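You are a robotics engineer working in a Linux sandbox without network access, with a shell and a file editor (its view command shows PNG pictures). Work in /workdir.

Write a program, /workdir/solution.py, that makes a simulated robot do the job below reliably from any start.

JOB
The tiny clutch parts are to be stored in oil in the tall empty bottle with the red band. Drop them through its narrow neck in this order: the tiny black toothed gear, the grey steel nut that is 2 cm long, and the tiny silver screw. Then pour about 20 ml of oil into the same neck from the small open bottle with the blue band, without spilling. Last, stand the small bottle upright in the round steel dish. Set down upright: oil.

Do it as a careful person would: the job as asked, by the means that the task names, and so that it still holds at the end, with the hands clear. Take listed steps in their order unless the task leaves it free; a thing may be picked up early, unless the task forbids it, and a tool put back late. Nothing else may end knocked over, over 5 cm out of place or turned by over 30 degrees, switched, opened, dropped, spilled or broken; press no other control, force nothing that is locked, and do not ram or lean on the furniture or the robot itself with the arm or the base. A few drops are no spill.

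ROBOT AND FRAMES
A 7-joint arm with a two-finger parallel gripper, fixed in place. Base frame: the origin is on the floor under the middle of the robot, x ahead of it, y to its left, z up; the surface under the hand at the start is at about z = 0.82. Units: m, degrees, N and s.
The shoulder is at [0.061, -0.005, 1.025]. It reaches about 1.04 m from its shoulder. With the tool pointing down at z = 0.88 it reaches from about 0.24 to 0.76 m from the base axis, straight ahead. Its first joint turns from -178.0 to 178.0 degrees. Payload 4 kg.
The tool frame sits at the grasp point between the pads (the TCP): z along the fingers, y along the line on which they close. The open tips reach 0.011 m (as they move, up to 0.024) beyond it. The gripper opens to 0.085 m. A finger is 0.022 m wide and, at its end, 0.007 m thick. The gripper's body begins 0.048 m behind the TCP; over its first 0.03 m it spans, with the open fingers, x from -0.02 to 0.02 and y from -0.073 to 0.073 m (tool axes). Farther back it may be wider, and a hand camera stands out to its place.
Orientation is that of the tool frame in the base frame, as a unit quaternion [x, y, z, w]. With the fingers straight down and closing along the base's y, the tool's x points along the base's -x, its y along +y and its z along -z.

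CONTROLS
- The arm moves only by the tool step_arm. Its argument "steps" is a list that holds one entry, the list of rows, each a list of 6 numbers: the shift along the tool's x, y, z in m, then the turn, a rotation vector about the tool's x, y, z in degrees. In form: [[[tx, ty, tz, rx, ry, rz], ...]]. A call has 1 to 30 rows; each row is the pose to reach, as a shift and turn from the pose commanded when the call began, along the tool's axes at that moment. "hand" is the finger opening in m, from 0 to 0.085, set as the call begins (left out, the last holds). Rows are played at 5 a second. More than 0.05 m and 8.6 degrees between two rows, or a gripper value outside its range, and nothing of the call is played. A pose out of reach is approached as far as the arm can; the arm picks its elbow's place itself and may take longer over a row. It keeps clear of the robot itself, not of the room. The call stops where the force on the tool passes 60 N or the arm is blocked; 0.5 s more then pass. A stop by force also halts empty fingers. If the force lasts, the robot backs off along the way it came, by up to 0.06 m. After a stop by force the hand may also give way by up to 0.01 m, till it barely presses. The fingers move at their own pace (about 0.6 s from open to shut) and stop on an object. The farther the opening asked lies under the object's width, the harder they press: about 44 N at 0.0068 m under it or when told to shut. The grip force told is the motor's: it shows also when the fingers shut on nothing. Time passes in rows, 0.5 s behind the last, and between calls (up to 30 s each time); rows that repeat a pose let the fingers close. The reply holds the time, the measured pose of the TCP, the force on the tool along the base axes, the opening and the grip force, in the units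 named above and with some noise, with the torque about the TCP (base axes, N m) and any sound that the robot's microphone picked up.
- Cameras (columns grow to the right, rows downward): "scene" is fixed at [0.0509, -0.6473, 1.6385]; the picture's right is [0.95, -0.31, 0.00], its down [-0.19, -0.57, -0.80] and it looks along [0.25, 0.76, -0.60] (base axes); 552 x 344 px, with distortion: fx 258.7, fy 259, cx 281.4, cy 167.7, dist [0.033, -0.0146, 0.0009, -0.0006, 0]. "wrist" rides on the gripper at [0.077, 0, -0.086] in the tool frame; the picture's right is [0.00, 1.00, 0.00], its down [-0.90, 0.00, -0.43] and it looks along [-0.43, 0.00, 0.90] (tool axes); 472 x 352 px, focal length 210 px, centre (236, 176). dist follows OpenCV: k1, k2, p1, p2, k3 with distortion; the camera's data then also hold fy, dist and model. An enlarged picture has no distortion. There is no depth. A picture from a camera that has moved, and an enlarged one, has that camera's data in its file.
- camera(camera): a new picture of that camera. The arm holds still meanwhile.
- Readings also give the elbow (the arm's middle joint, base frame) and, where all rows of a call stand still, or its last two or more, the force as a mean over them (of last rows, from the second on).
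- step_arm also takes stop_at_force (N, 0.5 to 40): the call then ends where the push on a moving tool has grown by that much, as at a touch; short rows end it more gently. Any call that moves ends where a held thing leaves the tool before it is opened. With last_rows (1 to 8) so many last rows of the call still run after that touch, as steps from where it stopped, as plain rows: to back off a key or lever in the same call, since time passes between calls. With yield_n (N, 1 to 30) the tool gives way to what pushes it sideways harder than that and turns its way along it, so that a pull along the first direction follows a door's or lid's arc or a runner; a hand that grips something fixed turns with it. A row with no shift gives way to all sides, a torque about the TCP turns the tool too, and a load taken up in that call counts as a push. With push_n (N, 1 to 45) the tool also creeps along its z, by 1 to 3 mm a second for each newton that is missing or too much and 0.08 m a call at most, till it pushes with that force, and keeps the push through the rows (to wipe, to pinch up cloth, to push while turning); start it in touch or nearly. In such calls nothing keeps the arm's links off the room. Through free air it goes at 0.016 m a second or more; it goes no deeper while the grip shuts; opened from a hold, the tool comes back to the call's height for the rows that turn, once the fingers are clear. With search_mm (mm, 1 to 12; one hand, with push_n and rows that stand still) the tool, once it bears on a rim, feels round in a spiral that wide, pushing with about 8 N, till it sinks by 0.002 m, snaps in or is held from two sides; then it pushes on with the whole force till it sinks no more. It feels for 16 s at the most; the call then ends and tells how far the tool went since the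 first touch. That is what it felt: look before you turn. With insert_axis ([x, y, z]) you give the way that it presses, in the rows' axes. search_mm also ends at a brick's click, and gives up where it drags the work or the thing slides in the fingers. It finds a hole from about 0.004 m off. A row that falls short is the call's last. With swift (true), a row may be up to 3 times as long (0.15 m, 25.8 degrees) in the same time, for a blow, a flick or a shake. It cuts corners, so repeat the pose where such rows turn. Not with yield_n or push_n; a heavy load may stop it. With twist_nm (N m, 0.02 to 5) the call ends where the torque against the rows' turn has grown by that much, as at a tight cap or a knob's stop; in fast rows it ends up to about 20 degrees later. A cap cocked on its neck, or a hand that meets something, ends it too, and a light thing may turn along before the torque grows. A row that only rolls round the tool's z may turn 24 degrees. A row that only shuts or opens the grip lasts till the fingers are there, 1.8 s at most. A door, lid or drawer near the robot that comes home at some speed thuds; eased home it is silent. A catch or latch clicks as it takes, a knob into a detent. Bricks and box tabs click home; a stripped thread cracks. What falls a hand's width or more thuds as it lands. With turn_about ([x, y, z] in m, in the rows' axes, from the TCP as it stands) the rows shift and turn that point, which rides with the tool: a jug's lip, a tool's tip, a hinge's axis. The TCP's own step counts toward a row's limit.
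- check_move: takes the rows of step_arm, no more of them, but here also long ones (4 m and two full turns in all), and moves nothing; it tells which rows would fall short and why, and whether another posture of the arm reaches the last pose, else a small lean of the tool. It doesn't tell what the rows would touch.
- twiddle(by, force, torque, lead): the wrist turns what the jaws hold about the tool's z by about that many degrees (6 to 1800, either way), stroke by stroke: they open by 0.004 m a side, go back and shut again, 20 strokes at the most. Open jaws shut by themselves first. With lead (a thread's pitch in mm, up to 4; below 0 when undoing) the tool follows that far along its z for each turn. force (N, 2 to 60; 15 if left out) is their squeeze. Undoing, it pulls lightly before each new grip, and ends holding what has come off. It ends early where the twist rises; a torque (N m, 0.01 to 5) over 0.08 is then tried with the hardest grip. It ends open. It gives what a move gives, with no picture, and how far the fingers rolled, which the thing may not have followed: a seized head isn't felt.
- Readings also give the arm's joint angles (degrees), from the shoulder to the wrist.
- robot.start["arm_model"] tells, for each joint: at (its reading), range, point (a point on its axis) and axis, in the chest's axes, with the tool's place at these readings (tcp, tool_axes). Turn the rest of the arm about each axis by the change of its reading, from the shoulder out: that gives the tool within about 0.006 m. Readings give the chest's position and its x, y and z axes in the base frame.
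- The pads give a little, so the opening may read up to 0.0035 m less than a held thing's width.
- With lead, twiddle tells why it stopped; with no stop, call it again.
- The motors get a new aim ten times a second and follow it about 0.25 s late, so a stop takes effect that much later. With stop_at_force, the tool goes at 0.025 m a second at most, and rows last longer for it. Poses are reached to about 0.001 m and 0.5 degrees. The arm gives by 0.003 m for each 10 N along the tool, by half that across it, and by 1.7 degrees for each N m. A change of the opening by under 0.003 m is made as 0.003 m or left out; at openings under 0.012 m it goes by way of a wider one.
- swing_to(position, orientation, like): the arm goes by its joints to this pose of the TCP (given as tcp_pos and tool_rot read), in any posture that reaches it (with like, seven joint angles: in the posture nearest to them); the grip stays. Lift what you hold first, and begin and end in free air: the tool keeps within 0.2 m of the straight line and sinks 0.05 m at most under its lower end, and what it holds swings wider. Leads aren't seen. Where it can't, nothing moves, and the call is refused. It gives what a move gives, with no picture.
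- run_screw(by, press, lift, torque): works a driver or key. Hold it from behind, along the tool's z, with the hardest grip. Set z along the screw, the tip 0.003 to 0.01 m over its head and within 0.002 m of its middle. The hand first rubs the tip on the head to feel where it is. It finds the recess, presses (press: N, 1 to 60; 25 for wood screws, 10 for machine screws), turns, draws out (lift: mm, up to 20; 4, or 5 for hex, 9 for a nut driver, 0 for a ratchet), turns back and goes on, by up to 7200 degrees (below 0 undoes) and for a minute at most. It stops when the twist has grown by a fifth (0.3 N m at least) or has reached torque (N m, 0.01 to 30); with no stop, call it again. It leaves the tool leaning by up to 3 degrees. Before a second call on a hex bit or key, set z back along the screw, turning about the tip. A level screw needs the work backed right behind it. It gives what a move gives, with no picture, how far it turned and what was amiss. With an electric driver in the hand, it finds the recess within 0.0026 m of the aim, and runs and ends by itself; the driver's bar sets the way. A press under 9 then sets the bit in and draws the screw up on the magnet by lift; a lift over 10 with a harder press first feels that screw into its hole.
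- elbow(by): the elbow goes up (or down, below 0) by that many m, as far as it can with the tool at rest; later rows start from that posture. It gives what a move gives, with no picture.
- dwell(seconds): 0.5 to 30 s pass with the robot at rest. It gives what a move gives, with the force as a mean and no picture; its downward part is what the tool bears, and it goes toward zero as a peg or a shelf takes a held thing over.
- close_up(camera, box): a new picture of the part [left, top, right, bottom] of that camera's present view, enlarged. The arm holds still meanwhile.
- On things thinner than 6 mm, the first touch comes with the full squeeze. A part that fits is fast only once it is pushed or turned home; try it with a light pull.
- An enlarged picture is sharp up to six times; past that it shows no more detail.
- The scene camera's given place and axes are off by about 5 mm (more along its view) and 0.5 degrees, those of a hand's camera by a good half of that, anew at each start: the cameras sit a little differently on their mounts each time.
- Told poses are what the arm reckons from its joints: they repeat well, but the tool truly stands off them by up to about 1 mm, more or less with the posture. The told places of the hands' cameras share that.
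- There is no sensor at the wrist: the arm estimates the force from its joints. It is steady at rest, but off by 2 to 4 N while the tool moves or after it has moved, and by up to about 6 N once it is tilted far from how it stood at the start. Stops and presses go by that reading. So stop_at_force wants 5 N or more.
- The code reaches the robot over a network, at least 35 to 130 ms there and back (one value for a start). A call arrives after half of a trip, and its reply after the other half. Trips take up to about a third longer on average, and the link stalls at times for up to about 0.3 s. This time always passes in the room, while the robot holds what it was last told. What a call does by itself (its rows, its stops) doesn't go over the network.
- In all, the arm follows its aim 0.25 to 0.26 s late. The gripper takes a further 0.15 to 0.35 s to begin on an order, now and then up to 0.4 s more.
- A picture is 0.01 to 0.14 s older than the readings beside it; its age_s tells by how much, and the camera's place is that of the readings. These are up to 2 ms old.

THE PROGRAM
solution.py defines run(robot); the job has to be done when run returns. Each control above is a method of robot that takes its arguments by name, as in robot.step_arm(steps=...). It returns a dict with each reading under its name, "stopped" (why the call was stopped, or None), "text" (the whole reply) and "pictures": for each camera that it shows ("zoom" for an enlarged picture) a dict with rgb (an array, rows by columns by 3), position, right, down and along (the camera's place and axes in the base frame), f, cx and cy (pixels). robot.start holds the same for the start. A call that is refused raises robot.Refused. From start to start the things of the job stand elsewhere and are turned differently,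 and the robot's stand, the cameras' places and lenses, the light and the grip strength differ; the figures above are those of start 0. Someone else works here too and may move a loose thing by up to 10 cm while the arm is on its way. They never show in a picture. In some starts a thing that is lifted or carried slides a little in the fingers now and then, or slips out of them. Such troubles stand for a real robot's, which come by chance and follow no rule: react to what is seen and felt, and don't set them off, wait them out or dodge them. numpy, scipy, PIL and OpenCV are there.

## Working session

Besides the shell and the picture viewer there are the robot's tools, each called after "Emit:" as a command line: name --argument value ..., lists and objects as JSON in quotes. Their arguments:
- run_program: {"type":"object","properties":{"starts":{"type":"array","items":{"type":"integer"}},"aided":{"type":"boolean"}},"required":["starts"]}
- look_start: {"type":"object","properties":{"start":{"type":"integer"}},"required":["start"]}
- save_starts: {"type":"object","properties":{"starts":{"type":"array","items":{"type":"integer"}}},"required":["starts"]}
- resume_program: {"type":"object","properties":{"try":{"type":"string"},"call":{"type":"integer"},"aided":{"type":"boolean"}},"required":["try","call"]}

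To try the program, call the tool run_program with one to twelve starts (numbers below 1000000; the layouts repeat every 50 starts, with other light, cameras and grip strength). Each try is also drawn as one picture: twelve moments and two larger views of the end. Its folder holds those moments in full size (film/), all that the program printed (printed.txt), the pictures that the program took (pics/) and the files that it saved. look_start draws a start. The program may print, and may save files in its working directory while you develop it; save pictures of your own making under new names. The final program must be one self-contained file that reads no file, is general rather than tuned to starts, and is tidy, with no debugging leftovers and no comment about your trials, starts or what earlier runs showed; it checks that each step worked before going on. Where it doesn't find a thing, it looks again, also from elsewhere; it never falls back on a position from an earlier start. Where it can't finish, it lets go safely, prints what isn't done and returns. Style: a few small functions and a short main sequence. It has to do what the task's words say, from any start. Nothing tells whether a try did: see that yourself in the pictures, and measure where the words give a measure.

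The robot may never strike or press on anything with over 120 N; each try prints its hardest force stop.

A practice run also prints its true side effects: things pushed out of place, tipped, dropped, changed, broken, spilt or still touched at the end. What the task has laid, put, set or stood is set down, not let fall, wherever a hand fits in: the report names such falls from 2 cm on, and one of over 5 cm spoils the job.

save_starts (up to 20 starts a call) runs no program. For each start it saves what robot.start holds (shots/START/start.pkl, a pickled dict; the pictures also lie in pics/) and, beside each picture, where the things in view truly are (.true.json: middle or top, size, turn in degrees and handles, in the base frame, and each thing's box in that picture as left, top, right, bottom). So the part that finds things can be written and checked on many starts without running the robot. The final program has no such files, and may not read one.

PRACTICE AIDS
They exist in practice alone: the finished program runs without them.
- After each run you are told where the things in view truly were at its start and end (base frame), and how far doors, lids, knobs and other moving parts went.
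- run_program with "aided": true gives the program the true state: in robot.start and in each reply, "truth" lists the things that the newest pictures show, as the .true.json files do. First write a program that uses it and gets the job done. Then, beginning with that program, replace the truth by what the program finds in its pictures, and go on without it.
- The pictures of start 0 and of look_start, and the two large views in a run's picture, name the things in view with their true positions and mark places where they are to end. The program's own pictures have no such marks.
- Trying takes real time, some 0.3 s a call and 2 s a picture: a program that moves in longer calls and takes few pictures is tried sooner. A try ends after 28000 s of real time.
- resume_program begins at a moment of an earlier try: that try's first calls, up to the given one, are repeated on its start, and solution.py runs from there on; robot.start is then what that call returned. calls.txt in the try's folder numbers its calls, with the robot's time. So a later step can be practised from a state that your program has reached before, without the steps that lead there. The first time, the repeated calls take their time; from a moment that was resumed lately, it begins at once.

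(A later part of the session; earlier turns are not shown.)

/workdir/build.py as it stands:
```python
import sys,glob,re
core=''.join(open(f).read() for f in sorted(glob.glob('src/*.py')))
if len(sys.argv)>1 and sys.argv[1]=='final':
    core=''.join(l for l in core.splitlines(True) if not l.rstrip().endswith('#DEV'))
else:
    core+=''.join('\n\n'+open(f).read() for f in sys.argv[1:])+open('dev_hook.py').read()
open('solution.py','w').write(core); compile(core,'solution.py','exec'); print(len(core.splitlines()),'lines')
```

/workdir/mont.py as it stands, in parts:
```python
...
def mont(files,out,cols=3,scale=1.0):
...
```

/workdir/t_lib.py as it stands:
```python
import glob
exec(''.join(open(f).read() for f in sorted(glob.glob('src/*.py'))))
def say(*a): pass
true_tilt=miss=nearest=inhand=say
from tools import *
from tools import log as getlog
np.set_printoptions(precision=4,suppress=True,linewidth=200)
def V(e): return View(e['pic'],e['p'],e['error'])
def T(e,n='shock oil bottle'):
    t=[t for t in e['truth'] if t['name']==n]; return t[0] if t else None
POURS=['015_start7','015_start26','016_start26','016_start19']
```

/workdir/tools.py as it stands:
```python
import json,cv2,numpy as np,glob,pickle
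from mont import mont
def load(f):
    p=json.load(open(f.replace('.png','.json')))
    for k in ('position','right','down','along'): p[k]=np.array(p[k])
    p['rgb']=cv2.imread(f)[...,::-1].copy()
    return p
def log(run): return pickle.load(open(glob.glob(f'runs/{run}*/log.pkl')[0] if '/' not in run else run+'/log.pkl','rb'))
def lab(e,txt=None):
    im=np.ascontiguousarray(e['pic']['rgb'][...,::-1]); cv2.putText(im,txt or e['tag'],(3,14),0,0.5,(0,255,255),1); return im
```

Emit:
run_program --starts '[100,101,103,104,109,110,114,115]' --aided true

```text
start 100: the program ran to its end; ended at 251 s after 152 calls; force stops 0; side effects: none; picture: runs/030_start100/film.png
truly, at the start (base frame, m): fuel bottle middle [0.377, -0.053, 0.904], turned -76.0 degrees; shock oil bottle middle [0.348, 0.44, 0.864], turned 131.0 degrees; steel parts dish middle [0.549, -0.203, 0.832], turned -93.0 degrees
truly, at the end (base frame, m): fuel bottle middle [0.378, -0.053, 0.904], turned -76.0 degrees; clutch screw middle [0.58, 0.166, 0.822], turned -90.0 degrees; shock oil bottle middle [0.348, 0.44, 0.864], turned 131.0 degrees; steel parts dish middle [0.549, -0.203, 0.832], turned -93.0 degrees; nitro engine middle [0.702, -0.087, 0.865], turned -110.0 degrees; clutch shoe middle [0.667, 0.096, 0.822], turned -51.0 degrees; clutch shoe middle [0.669, 0.123, 0.822], turned -54.0 degrees; clutch bell middle [0.722, 0.108, 0.833], turned -90.0 degrees; rear foam wheel middle [0.759, 0.054, 0.85], turned -57.0 degrees; flywheel middle [0.695, 0.147, 0.826], turned -54.0 degrees; exhaust coupler middle [0.681, 0.183, 0.833], turned -90.0 degrees; exhaust coupler middle [0.667, 0.2, 0.833], turned -90.0 degrees; exhaust coupler middle [0.655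, 0.215, 0.833], turned -90.0 degrees; front foam wheel middle [0.616, 0.273, 0.85], turned -57.0 degrees; rear belt pulley middle [0.767, 0.108, 0.852], turned to 1.9 degrees (shut 0.0, open 360.0); rear left suspension arm middle [0.783, 0.071, 0.839], turned to -0.0 degrees (shut 0.0, open 4.0)
truly, parts that move: front belt pulley turns from 0 (shut) to 360 (open) degrees: 1.4 at the start, 1.4 to 1.4 on the way, 1.4 at the end; front left suspension arm turns from 0 (shut) to 4 (open) degrees: -0 at the start, -0 to -0 on the way, -0 at the end; rear belt pulley turns from 0 (shut) to 360 (open) degrees: 1.9 at the start, 1.9 to 1.9 on the way, 1.9 at the end; rear left suspension arm turns from 0 (shut) to 4 (open) degrees: -0 at the start, -0 to -0 on the way, -0 at the end; brake lever turns from 0 (shut) to 25 (open) degrees: -0 at the start, -0 to -0 on the way, -0 at the end; bench scale tare button slides from 0 (shut) to 2 (open) mm: -0 at the start, -0 to -0 on the way, -0 at the end; tank lid turns from 0 (shut) to 85 (open) degrees: -0 at the start, -0 to -0 on the way, -0 at the end; front left steering knuckle turns from -18 (shut) to 18 (open) degrees: -0 at the start, -0 to -0 on the way, -0 at the end

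start 101: the program ran to its end; ended at 265 s after 162 calls; force stops 0; side effects: none; picture: runs/030_start101/film.png
truly, at the start (base frame, m): fuel bottle middle [0.443, 0.119, 0.904], turned -106.0 degrees; shock oil bottle middle [0.557, 0.176, 0.864], turned -123.0 degrees; steel parts dish middle [0.594, -0.172, 0.832], turned -23.0 degrees
truly, at the end (base frame, m): fuel bottle middle [0.445, 0.12, 0.904], turned -106.0 degrees; clutch screw middle [0.63, 0.116, 0.822], turned -90.0 degrees; shock oil bottle middle [0.557, 0.176, 0.864], turned -123.0 degrees; steel parts dish middle [0.594, -0.172, 0.832], turned -23.0 degrees; front foam wheel middle [0.666, 0.223, 0.85], turned -57.0 degrees; exhaust coupler middle [0.705, 0.165, 0.833], turned -90.0 degrees; exhaust coupler middle [0.717, 0.15, 0.833], turned -90.0 degrees; front belt pulley middle [0.721, 0.187, 0.842], turned to 1.4 degrees (shut 0.0, open 360.0); clutch shoe middle [0.719, 0.073, 0.822], turned -54.0 degrees; exhaust coupler middle [0.731, 0.133, 0.833], turned -90.0 degrees; clutch shoe middle [0.717, 0.046, 0.822], turned -51.0 degrees; front left suspension arm middle [0.702, 0.239, 0.841], turned to -0.0 degrees (shut 0.0, open 4.0); flywheel middle [0.745, 0.097, 0.826], turned -54.0 degrees; battery box lid middle [0.767, 0.161, 0.86], turned -57.0 degrees; clutch bell middle [0.772, 0.058, 0.833], turned -90.0 degrees; tank lid middle [0.801, 0.195, 0.877], turned to -0.0 degrees (shut 0.0, open 85.0)
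truly, parts that move: front left suspension arm turns from 0 (shut) to 4 (open) degrees: -0 at the start, -0 to -0 on the way, -0 at the end; front belt pulley turns from 0 (shut) to 360 (open) degrees: 1.4 at the start, 1.4 to 1.4 on the way, 1.4 at the end; tank lid turns from 0 (shut) to 85 (open) degrees: -0 at the start, -0 to -0 on the way, -0 at the end; front right suspension arm turns from 0 (shut) to 4 (open) degrees: -0 at the start, -0 to -0 on the way, -0 at the end; rear belt pulley turns from 0 (shut) to 360 (open) degrees: 1.9 at the start, 1.9 to 1.9 on the way, 1.9 at the end; rear left suspension arm turns from 0 (shut) to 4 (open) degrees: -0 at the start, -0 to -0 on the way, -0 at the end

start 103: the program ran to its end; ended at 279 s after 162 calls; force stops 0; side effects: none; picture: runs/030_start103/film.png
truly, at the start (base frame, m): fuel bottle middle [0.473, 0.177, 0.904], turned -148.0 degrees; shock oil bottle middle [0.385, 0.199, 0.864], turned -162.0 degrees; steel parts dish middle [0.612, -0.254, 0.832], turned 69.0 degrees; front foam wheel middle [0.666, 0.223, 0.85], turned -57.0 degrees
truly, at the end (base frame, m): fuel bottle middle [0.473, 0.177, 0.904], turned -148.0 degrees; clutch nut middle [0.485, 0.172, 0.828], turned -150.0 degrees; shock oil bottle middle [0.385, 0.199, 0.864], turned -162.0 degrees; steel parts dish middle [0.612, -0.254, 0.832], turned 69.0 degrees; front foam wheel middle [0.666, 0.223, 0.85], turned -57.0 degrees; front left suspension arm middle [0.702, 0.239, 0.841], turned to -0.0 degrees (shut 0.0, open 4.0); exhaust coupler middle [0.705, 0.165, 0.833], turned -90.0 degrees; exhaust coupler middle [0.717, 0.15, 0.833], turned -90.0 degrees; exhaust coupler middle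 [0.731, 0.133, 0.833], turned -90.0 degrees; battery box lid middle [0.768, 0.16, 0.86], turned -57.0 degrees; tank lid middle [0.801, 0.195, 0.877], turned to -0.0 degrees (shut 0.0, open 85.0); model car middle [0.791, 0.178, 0.88], turned -57.0 degrees; flywheel middle [0.745, 0.096, 0.826], turned -54.0 degrees; front foam wheel middle [0.801, 0.311, 0.85], turned -57.0 degrees; fuel tank middle [0.8, 0.183, 0.861], turned -57.0 degrees
truly, parts that move: front left suspension arm turns from 0 (shut) to 4 (open) degrees: -0 at the start, -0 to -0 on the way, -0 at the end; front belt pulley turns from 0 (shut) to 360 (open) degrees: 1.4 at the start, 1.4 to 1.4 on the way, 1.4 at the end; tank lid turns from 0 (shut) to 85 (open) degrees: -0 at the start, -0 to -0 on the way, -0 at the end; front right suspension arm turns from 0 (shut) to 4 (open) degrees: -0 at the start, -0 to -0 on the way, -0 at the end; rear belt pulley turns from 0 (shut) to 360 (open) degrees: 1.9 at the start, 1.9 to 1.9 on the way, 1.9 at the end; bench scale tare button slides from 0 (shut) to 2 (open) mm: -0 at the start, -0 to -0 on the way, -0 at the end; rear left suspension arm turns from 0 (shut) to 4 (open) degrees: -0 at the start, -0 to -0 on the way, -0 at the end; front right steering knuckle turns from -18 (shut) to 18 (open) degrees: -0 at the start, -0 to -0 on the way, -0 at the end

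start 104: the program ran to its end; ended at 268 s after 166 calls; force stops 0; side effects: none; picture: runs/030_start104/film.png
truly, at the start (base frame, m): fuel bottle middle [0.379, 0.013, 0.904], turned 23.0 degrees; shock oil bottle middle [0.455, 0.346, 0.864], turned 51.0 degrees; steel parts dish middle [0.601, -0.233, 0.832], turned -113.0 degrees
truly, at the end (base frame, m): fuel bottle middle [0.377, 0.013, 0.904], turned 22.0 degrees; shock oil bottle middle [0.455, 0.346, 0.864], turned 51.0 degrees; steel parts dish middle [0.601, -0.233, 0.832], turned -113.0 degrees; clutch shoe middle [0.717, 0.046, 0.822], turned -51.0 degrees; clutch shoe middle [0.719, 0.073, 0.822], turned -54.0 degrees; front foam wheel middle [0.666, 0.223, 0.85], turned -57.0 degrees; exhaust coupler middle [0.705, 0.165, 0.833], turned -90.0 degrees; exhaust coupler middle [0.717, 0.15, 0.833], turned -90.0 degrees; exhaust coupler middle [0.731, 0.133, 0.833], turned -90.0 degrees; flywheel middle [0.745, 0.097, 0.826], turned -54.0 degrees; front belt pulley middle [0.721, 0.187, 0.842], turned to 1.4 degrees (shut 0.0, open 360.0); clutch bell middle [0.772, 0.058, 0.833], turned -90.0 degrees; front left suspension arm middle [0.702, 0.239, 0.841], turned to -0.0 degrees (shut 0.0, open 4.0); battery box lid middle [0.767, 0.161, 0.86], turned -57.0 degrees; nitro engine middle [0.752, -0.137, 0.865], turned -110.0 degrees; rear foam wheel middle [0.809, 0.004, 0.85], turned -57.0 degrees
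truly, parts that move: front belt pulley turns from 0 (shut) to 360 (open) degrees: 1.4 at the start, 1.4 to 1.4 on the way, 1.4 at the end; front left suspension arm turns from 0 (shut) to 4 (open) degrees: -0 at the start, -0 to -0 on the way, -0 at the end; rear belt pulley turns from 0 (shut) to 360 (open) degrees: 1.9 at the start, 1.9 to 1.9 on the way, 1.9 at the end; front right suspension arm turns from 0 (shut) to 4 (open) degrees: -0 at the start, -0 to -0 on the way, -0 at the end; bench scale tare button slides from 0 (shut) to 2 (open) mm: -0 at the start, -0 to -0 on the way, -0 at the end; rear left suspension arm turns from 0 (shut) to 4 (open) degrees: -0 at the start, -0 to -0 on the way, -0 at the end; tank lid turns from 0 (shut) to 85 (open) degrees: -0 at the start, -0 to -0 on the way, -0 at the end

start 109: the program ran to its end; ended at 254 s after 156 calls; force stops 0; side effects: none; picture: runs/030_start109/film.png
truly, at the start (base frame, m): fuel bottle middle [0.362, -0.001, 0.904], turned 34.0 degrees; shock oil bottle middle [0.49, 0.172, 0.864], turned -4.0 degrees; steel parts dish middle [0.548, -0.445, 0.832], turned -15.0 degrees
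truly, at the end (base frame, m): fuel bottle middle [0.362, -0.001, 0.904], turned 34.0 degrees; shock oil bottle middle [0.49, 0.172, 0.864], turned -4.0 degrees; steel parts dish middle [0.548, -0.445, 0.832], turned -15.0 degrees; front foam wheel middle [0.616, 0.173, 0.85], turned -57.0 degrees; exhaust coupler middle [0.655, 0.115, 0.833], turned -90.0 degrees; front left suspension arm middle [0.652, 0.189, 0.841], turned to -0.0 degrees (shut 0.0, open 4.0); exhaust coupler middle [0.667, 0.1, 0.833], turned -90.0 degrees; front belt pulley middle [0.671, 0.137, 0.842], turned to 1.4 degrees (shut 0.0, open 360.0); clutch shoe middle [0.669, 0.022, 0.822], turned -54.0 degrees; exhaust coupler middle [0.681, 0.083, 0.833], turned -90.0 degrees; clutch shoe middle [0.667, -0.004, 0.822], turned -51.0 degrees; flywheel middle [0.695, 0.046, 0.826], turned -54.0 degrees; battery box lid middle [0.717, 0.11, 0.86], turned -57.0 degrees
truly, parts that move: front belt pulley turns from 0 (shut) to 360 (open) degrees: 1.4 at the start, 1.4 to 1.4 on the way, 1.4 at the end; front left suspension arm turns from 0 (shut) to 4 (open) degrees: -0 at the start, -0 to -0 on the way, -0 at the end; tank lid turns from 0 (shut) to 85 (open) degrees: -0 at the start, -0 to -0 on the way, -0 at the end; front right suspension arm turns from 0 (shut) to 4 (open) degrees: -0 at the start, -0 to -0 on the way, -0 at the end; rear belt pulley turns from 0 (shut) to 360 (open) degrees: 1.9 at the start, 1.9 to 1.9 on the way, 1.9 at the end; rear left suspension arm turns from 0 (shut) to 4 (open) degrees: -0 at the start, -0 to -0 on the way, -0 at the end; brake lever turns from 0 (shut) to 25 (open) degrees: -0 at the start, -0 to -0 on the way, -0 at the end; front right steering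 knuckle turns from -18 (shut) to 18 (open) degrees: -0 at the start, -0 to -0 on the way, -0 at the end

start 110: the program ran to its end; ended at 269 s after 164 calls; force stops 0; side effects: none; picture: runs/030_start110/film.png
truly, at the start (base frame, m): fuel bottle middle [0.401, -0.172, 0.904], turned 14.0 degrees; shock oil bottle middle [0.344, 0.355, 0.864], turned -71.0 degrees; steel parts dish middle [0.58, -0.18, 0.832], turned -90.0 degrees
truly, at the end (base frame, m): fuel bottle middle [0.401, -0.172, 0.904], turned 14.0 degrees; clutch nut middle [0.404, -0.186, 0.832], turned -77.0 degrees; shock oil bottle middle [0.344, 0.355, 0.864], turned -71.0 degrees; steel parts dish middle [0.58, -0.18, 0.832], turned -90.0 degrees; clutch shoe middle [0.667, 0.046, 0.822], turned -51.0 degrees; clutch shoe middle [0.669, 0.073, 0.822], turned -54.0 degrees; front foam wheel middle [0.616, 0.223, 0.85], turned -57.0 degrees; exhaust coupler middle [0.655, 0.165, 0.833], turned -90.0 degrees; exhaust coupler middle [0.667, 0.15, 0.833], turned -90.0 degrees; exhaust coupler middle [0.681, 0.133, 0.833], turned -90.0 degrees
truly, parts that move: rear belt pulley turns from 0 (shut) to 360 (open) degrees: 1.9 at the start, 1.9 to 1.9 on the way, 1.9 at the end; front belt pulley turns from 0 (shut) to 360 (open) degrees: 1.4 at the start, 1.4 to 1.4 on the way, 1.4 at the end; rear left suspension arm turns from 0 (shut) to 4 (open) degrees: -0 at the start, -0 to -0 on the way, -0 at the end; brake lever turns from 0 (shut) to 25 (open) degrees: -0 at the start, -0 to -0 on the way, -0 at the end; spur gear turns from 0 (shut) to 360 (open) degrees: 1.9 at the start, 1.9 to 1.9 on the way, 1.9 at the end; tank lid turns from 0 (shut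) to 85 (open) degrees: -0 at the start, -0 to -0 on the way, -0 at the end; rear right suspension arm turns from 0 (shut) to 4 (open) degrees: -0 at the start, -0 to -0 on the way, -0 at the end; front left suspension arm turns from 0 (shut) to 4 (open) degrees: -0 at the start, -0 to -0 on the way, -0 at the end

start 114: the program ran to its end; ended at 313 s after 184 calls; force stops 0; side effects: none; picture: runs/030_start114/film.png
truly, at the start (base frame, m): fuel bottle middle [0.298, -0.006, 0.904], turned 25.0 degrees; shock oil bottle middle [0.465, 0.199, 0.864], turned -163.0 degrees; steel parts dish middle [0.503, -0.384, 0.832], turned 71.0 degrees
truly, at the end (base frame, m): fuel bottle middle [0.298, -0.006, 0.904], turned 25.0 degrees; shock oil bottle middle [0.465, 0.199, 0.864], turned -163.0 degrees; steel parts dish middle [0.503, -0.384, 0.832], turned 71.0 degrees; front foam wheel middle [0.566, 0.173, 0.85], turned -57.0 degrees; exhaust coupler middle [0.605, 0.115, 0.833], turned -90.0 degrees; exhaust coupler middle [0.617, 0.1, 0.833], turned -90.0 degrees; exhaust coupler middle [0.631, 0.083, 0.833], turned -90.0 degrees; flywheel middle [0.645, 0.046, 0.826], turned -54.0 degrees; battery box lid middle [0.667, 0.11, 0.86], turned -57.0 degrees; clutch bell middle [0.672, 0.008, 0.833], turned -90.0 degrees; rear foam wheel middle [0.709, -0.046, 0.85], turned -57.0 degrees; nitro engine middle [0.652, -0.187, 0.865], turned -110.0 degrees; tank lid middle [0.701, 0.145, 0.877], turned to -0.0 degrees (shut 0.0, open 85.0); model car middle [0.691, 0.128, 0.88], turned -57.0 degrees; fuel tank middle [0.7, 0.133, 0.861], turned -57.0 degrees
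truly, parts that move: front belt pulley turns from 0 (shut) to 360 (open) degrees: 1.4 at the start, 1.4 to 1.4 on the way, 1.4 at the end; front left suspension arm turns from 0 (shut) to 4 (open) degrees: -0 at the start, -0 to -0 on the way, -0 at the end; tank lid turns from 0 (shut) to 85 (open) degrees: -0 at the start, -0 to -0 on the way, -0 at the end; front right suspension arm turns from 0 (shut) to 4 (open) degrees: -0 at the start, -0 to -0 on the way, -0 at the end; rear belt pulley turns from 0 (shut) to 360 (open) degrees: 1.9 at the start, 1.9 to 1.9 on the way, 1.9 at the end; brake lever turns from 0 (shut) to 25 (open) degrees: -0 at the start, -0 to -0 on the way, -0 at the end; front left steering knuckle turns from -18 (shut) to 18 (open) degrees: -0 at the start, -0 to -0 on the way, -0 at the end; front left tie rod turns from -20 (shut) to 20 (open) degrees: 0 at the start, 0 to 0 on the way, 0 at the end

start 115: the program ran to its end; ended at 229 s after 140 calls; force stops 0; side effects: none; picture: runs/030_start115/film.png
truly, at the start (base frame, m): fuel bottle middle [0.422, 0.015, 0.904], turned 68.0 degrees; shock oil bottle middle [0.312, 0.025, 0.864], turned 154.0 degrees; steel parts dish middle [0.56, -0.209, 0.832], turned -24.0 degrees; front foam wheel middle [0.616, 0.223, 0.85], turned -57.0 degrees; front left suspension arm middle [0.652, 0.239, 0.841], turned to -0.0 degrees (shut 0.0, open 4.0); exhaust coupler middle [0.655, 0.165, 0.833], turned -90.0 degrees; front belt pulley middle [0.671, 0.187, 0.842], turned to 1.4 degrees (shut 0.0, open 360.0); exhaust coupler middle [0.667, 0.15, 0.833], turned -90.0 degrees; exhaust coupler middle [0.681, 0.133, 0.833], turned -90.0 degrees
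truly, at the end (base frame, m): fuel bottle middle [0.423, 0.015, 0.904], turned 68.0 degrees; clutch screw middle [0.58, 0.116, 0.822], turned -90.0 degrees; shock oil bottle middle [0.312, 0.025, 0.864], turned 154.0 degrees; steel parts dish middle [0.56, -0.209, 0.832], turned -24.0 degrees; clutch shoe middle [0.667, 0.046, 0.822], turned -51.0 degrees; clutch shoe middle [0.669, 0.072, 0.822], turned -54.0 degrees; wheel nut middle [0.608, 0.218, 0.85], turned -57.0 degrees; exhaust coupler middle [0.655, 0.165, 0.833], turned -90.0 degrees; exhaust coupler middle [0.667, 0.15, 0.833], turned -90.0 degrees; front foam wheel middle [0.616, 0.223, 0.85], turned -57.0 degrees; exhaust coupler middle [0.681, 0.133, 0.833], turned -90.0 degrees; flywheel middle [0.695, 0.096, 0.826], turned -54.0 degrees; clutch bell middle [0.722, 0.058, 0.833], turned -90.0 degrees; front belt pulley middle [0.671, 0.187, 0.842], turned to 1.4 degrees (shut 0.0, open 360.0); battery box lid middle [0.718, 0.16, 0.86], turned -57.0 degrees; nitro engine middle [0.702, -0.137, 0.865], turned -110.0 degrees
truly, parts that move: front left suspension arm turns from 0 (shut) to 4 (open) degrees: -0 at the start, -0 to -0 on the way, -0 at the end; front belt pulley turns from 0 (shut) to 360 (open) degrees: 1.4 at the start, 1.4 to 1.4 on the way, 1.4 at the end; rear belt pulley turns from 0 (shut) to 360 (open) degrees: 1.9 at the start, 1.9 to 1.9 on the way, 1.9 at the end; tank lid turns from 0 (shut) to 85 (open) degrees: -0 at the start, -0 to -0 on the way, -0 at the end; rear left suspension arm turns from 0 (shut) to 4 (open) degrees: -0 at the start, -0 to -0 on the way, -0 at the end; brake lever turns from 0 (shut) to 25 (open) degrees: -0 at the start, -0 to -0 on the way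, -0 at the end
```

```bash
cd /workdir && for f in runs/030_*/log.txt; do echo == $f; grep -v "blob\|sight\|calib\|pinch\|thud" $f | cut -c1-130 | head -24; done
```

```text
== runs/030_start100/log.txt
  gripped gear 0.0088 29.7 [-0.3677  0.4224  0.9   ] [-0.1, -0.2, 0.5]
  drop 0.0088 pinion gear off neck [ 0.  0. 89.]
after pinion gear off neck [  1.  -1. -76.]
RESULT None
  gripped nut 0.0084 30 [-0.1838  0.7778  0.    ] [-1.4, -0.3, 0.5]
FALL [0.5056 0.0423 0.82  ]
  trouble let fall
  MOVED 119 clutch nut [0.669, 0.155, 0.83] [0.554, 0.049, 0.824]
  gripped nut 0.0101 29.7 [ 0.9829 -0.7369  0.2   ] [-0.3, 0.4, 1.0]
  drop 0.0101 clutch nut off neck [ 5. -1. 92.]
  MOVED 144 pinion gear [0.378, -0.054, 0.828] [0.375, -0.054, 0.828]
after clutch nut off neck [ 4. -1. 92.]
RESULT None
end 152 250.8
== runs/030_start101/log.txt
  gripped gear 0.0087 30.6 [ 0.2483  0.4003 -0.8   ] [0.5, 1.0, -0.3]
  drop 0.0087 pinion gear off neck [ 0.  0. 90.]
after pinion gear off neck [ 0.  0. 90.]
RESULT None
  gripped nut 0.0085 30.9 [-0.1879  0.0739  0.    ] [0.2, 1.5, -0.1]
FALL [ 0.444  -0.0133  0.82  ]
  trouble let fall
  MOVED 123 clutch nut [0.719, 0.105, 0.83] [0.48, -0.013, 0.824]
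  gripped nut 0.0099 31 [-0.1047  0.3497 -0.7   ] [-1.0, 1.0, -0.1]
  drop 0.0099 clutch nut off neck [ 5.  1. 92.]
after clutch nut off neck [ 3.  0. 92.]
RESULT None
end 162 265.1
== runs/030_start103/log.txt
  gripped gear 0.0085 22.8 [-0.0804 -0.3902 -0.2   ] [-0.5, 0.4, 1.4]
  drop 0.0085 pinion gear off neck [ 1.  0. 90.]
after pinion gear off neck [  1.   0. -76.]
RESULT None
  gripped nut 0.0085 22.5 [0.1871 0.0706 0.4   ] [0.2, 0.0, 0.5]
FALL [ 0.4426 -0.1364  0.82  ]
  trouble let fall
  MOVED 127 clutch nut [0.719, 0.104, 0.83] [0.462, -0.172, 0.824]
  gripped nut 0.01 23 [0.6661 0.1073 0.3   ] [0.2, 0.2, 1.2]
  drop 0.01 clutch nut off neck [ 4.  2. 91.]
  MOVED 152 pinion gear [0.474, 0.177, 0.828] [0.447, 0.176, 0.828]
after clutch nut off neck [ 4.  2. 91.]
RESULT None
end 162 278.9
== runs/030_start104/log.txt
  gripped gear 0.0084 33 [-0.0716 -0.6845  0.    ] [1.1, -1.0, 1.0]
  drop 0.0084 pinion gear off neck [ 0.  0. 89.]
after pinion gear off neck [  0.   0. -76.]
RESULT None
  gripped nut 0.0084 32.7 [0.3291 0.668  0.4   ] [1.8, -0.3, -1.0]
FALL [ 0.4793 -0.0867  0.82  ]
  trouble let fall
  MOVED 129 clutch nut [0.719, 0.105, 0.83] [0.502, -0.143, 0.824]
  gripped nut 0.0099 33.3 [ 0.5406 -0.2706  0.2   ] [0.8, 0.1, 0.8]
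  drop 0.0099 clutch nut off neck [-6. -1. 92.]
  MOVED 156 pinion gear [0.379, 0.013, 0.828] [0.377, 0.004, 0.828]
after clutch nut off neck [ -1.  -1. -76.]
RESULT None
end 166 267.6
== runs/030_start109/log.txt
  gripped gear 0.009 41.5 [-0.0319 -0.2678  0.    ] [-1.2, 0.3, 1.5]
  drop 0.009 pinion gear off neck [ 0.  0. 90.]
after pinion gear off neck [ -5.  13. -76.]
RESULT None
  gripped nut 0.0086 42.3 [-0.4736  0.1521  0.3   ] [-0.1, -0.8, 1.1]
FALL [ 0.4793 -0.0867  0.82  ]
  trouble let fall
  MOVED 117 clutch nut [0.669, 0.054, 0.83] [0.481, -0.136, 0.824]
  gripped nut 0.0101 41.8 [ 0.0679 -0.3243 -0.5   ] [-0.2, -0.8, 1.5]
  drop 0.0101 clutch nut off neck [ 5.  0. 92.]
after clutch nut off neck [ 5.  0. 92.]
RESULT None
end 156 253.6
== runs/030_start110/log.txt
  gripped gear 0.0089 35.8 [ 0.1875 -0.6272  0.9   ] [1.0, 0.5, 0.8]
  drop 0.0089 pinion gear off neck [ 0.  0. 89.]
after pinion gear off neck [ -6.  -6. -76.]
RESULT None
  gripped nut 0.0084 35.6 [0.2571 0.244  0.2   ] [0.7, -0.8, 0.0]
FALL [0.5193 0.0625 0.82  ]
  trouble let fall
  MOVED 127 clutch nut [0.669, 0.105, 0.83] [0.552, 0.022, 0.824]
  gripped nut 0.01 36.4 [-0.4736 -0.047  -0.1   ] [0.1, 0.5, 0.6]
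  drop 0.01 clutch nut off neck [ 5. -2. 92.]
  MOVED 154 pinion gear [0.395, -0.178, 0.828] [0.396, -0.182, 0.828]
after clutch nut off neck [ 5. -2. 92.]
RESULT None
end 164 268.5
== runs/030_start114/log.txt
  gripped gear 0.0088 27.5 [ 0.6157  0.0687 -0.3   ] [-0.2, 0.4, 2.0]
  drop 0.0088 pinion gear off neck [ 0.  0. 93.]
after pinion gear off neck [  0.   0. -76.]
RESULT None
  gripped nut 0.0085 27 [-0.4363 -0.1091 -0.3   ] [0.5, -0.2, 2.3]
  STOP 103 play<drop<store_part<attempt stopped in row 3: the held thing left the tool; the commanded pose is  [0.4788, -0.0869, 1
  trouble what the fingers held slipped out
  MOVED 105 clutch nut [0.619, 0.054, 0.83] [0.482, -0.092, 0.83]
  gripped nut 0.0079 26.8 [ 0.2957  0.24   -0.2   ] [0.0, 0.5, -0.9]
FALL [ 0.4921 -0.0193  0.82  ]
  trouble let fall
  MOVED 127 clutch nut [0.482, -0.092, 0.83] [0.501, -0.016, 0.83]
  gripped nut 0.0085 26.6 [ 0.2433  0.149  -0.2   ] [-0.8, 1.6, 1.3]
FALL [ 0.4922 -0.1382  0.82  ]
  trouble let fall
  MOVED 151 clutch nut [0.501, -0.016, 0.83] [0.51, -0.17, 0.824]
  gripped nut 0.0101 26.9 [ 0.4032 -0.6    -0.3   ] [0.1, 0.0, 0.9]
  drop 0.0101 clutch nut off neck [ 3.  0. 89.]
  MOVED 176 pinion gear [0.298, -0.006, 0.828] [0.289, -0.003, 0.828]
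after clutch nut off neck [ 3.  0. 89.]
RESULT None
end 184 313.3
== runs/030_start115/log.txt
  gripped gear 0.0084 41.1 [-0.1235 -0.3298  0.4   ] [2.3, 1.0, -0.3]
  drop 0.0084 pinion gear off neck [ 0.  1. 89.]
after pinion gear off neck [  0.   1. -76.]
RESULT None
  gripped nut 0.0084 42.1 [0.1129 0.2245 0.1   ] [1.9, 1.1, -0.8]
FALL [ 0.498  -0.0935  0.82  ]
  trouble let fall
  MOVED 103 clutch nut [0.669, 0.104, 0.83] [0.536, -0.133, 0.824]
  gripped nut 0.0104 42.1 [0.7266 0.1328 0.4   ] [2.4, 0.6, -0.1]
  drop 0.0101 clutch nut off neck [ 5.  0. 91.]
after pinion gear off neck [ -1.   1. -76.]
  MOVED 132 pinion gear [0.422, 0.016, 0.828] [0.42, 0.011, 0.828]
RESULT None
end 140 229.2
```

```bash
cd /workdir && python - <<'E'
from t_lib import *
ims=[]
for r in sorted(glob.glob('runs/030_*')):
    L=getlog(r); D=[e for e in L if e['tag'].startswith('drop<store_part') or e['tag'].startswith('drop<drop')]
    ims+= [lab(e,r[-3:]+' '+str(e['n'])) for e in D[-2:]]
    prev=None
    for e in L:
        t=T(e,'fuel bottle')
        if t and t['centre']!=prev:
            if prev: print(r,e['n'],e['tag'][:30],prev,t['centre'])
            prev=t['centre']
mont(ims,'m.png',4,0.7)
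E
```

```text
runs/030_start100 144 drop<store_part<attempt<dev_ma [0.377, -0.053, 0.904] [0.378, -0.053, 0.904]
runs/030_start101 152 drop<store_part<attempt<dev_ma [0.443, 0.119, 0.904] [0.445, 0.12, 0.904]
runs/030_start104 156 drop<store_part<attempt<dev_ma [0.379, 0.013, 0.904] [0.377, 0.013, 0.904]
runs/030_start115 130 drop<store_part<attempt<dev_ma [0.422, 0.015, 0.904] [0.423, 0.015, 0.904]
```

View /workdir/m.png

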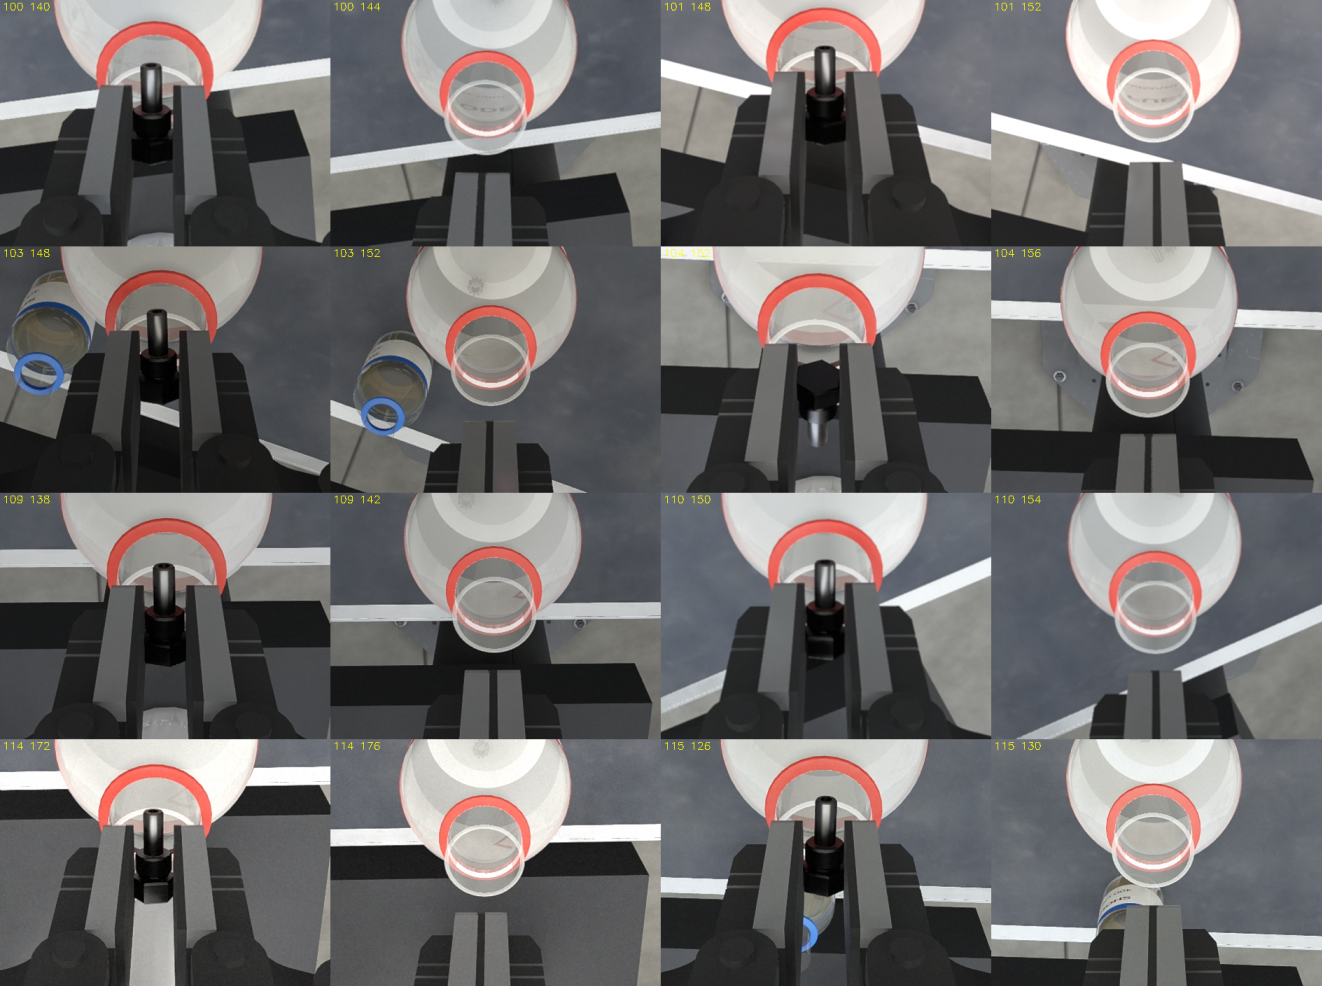

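```bash
cd /workdir && python build.py
```

```text
968 lines
```

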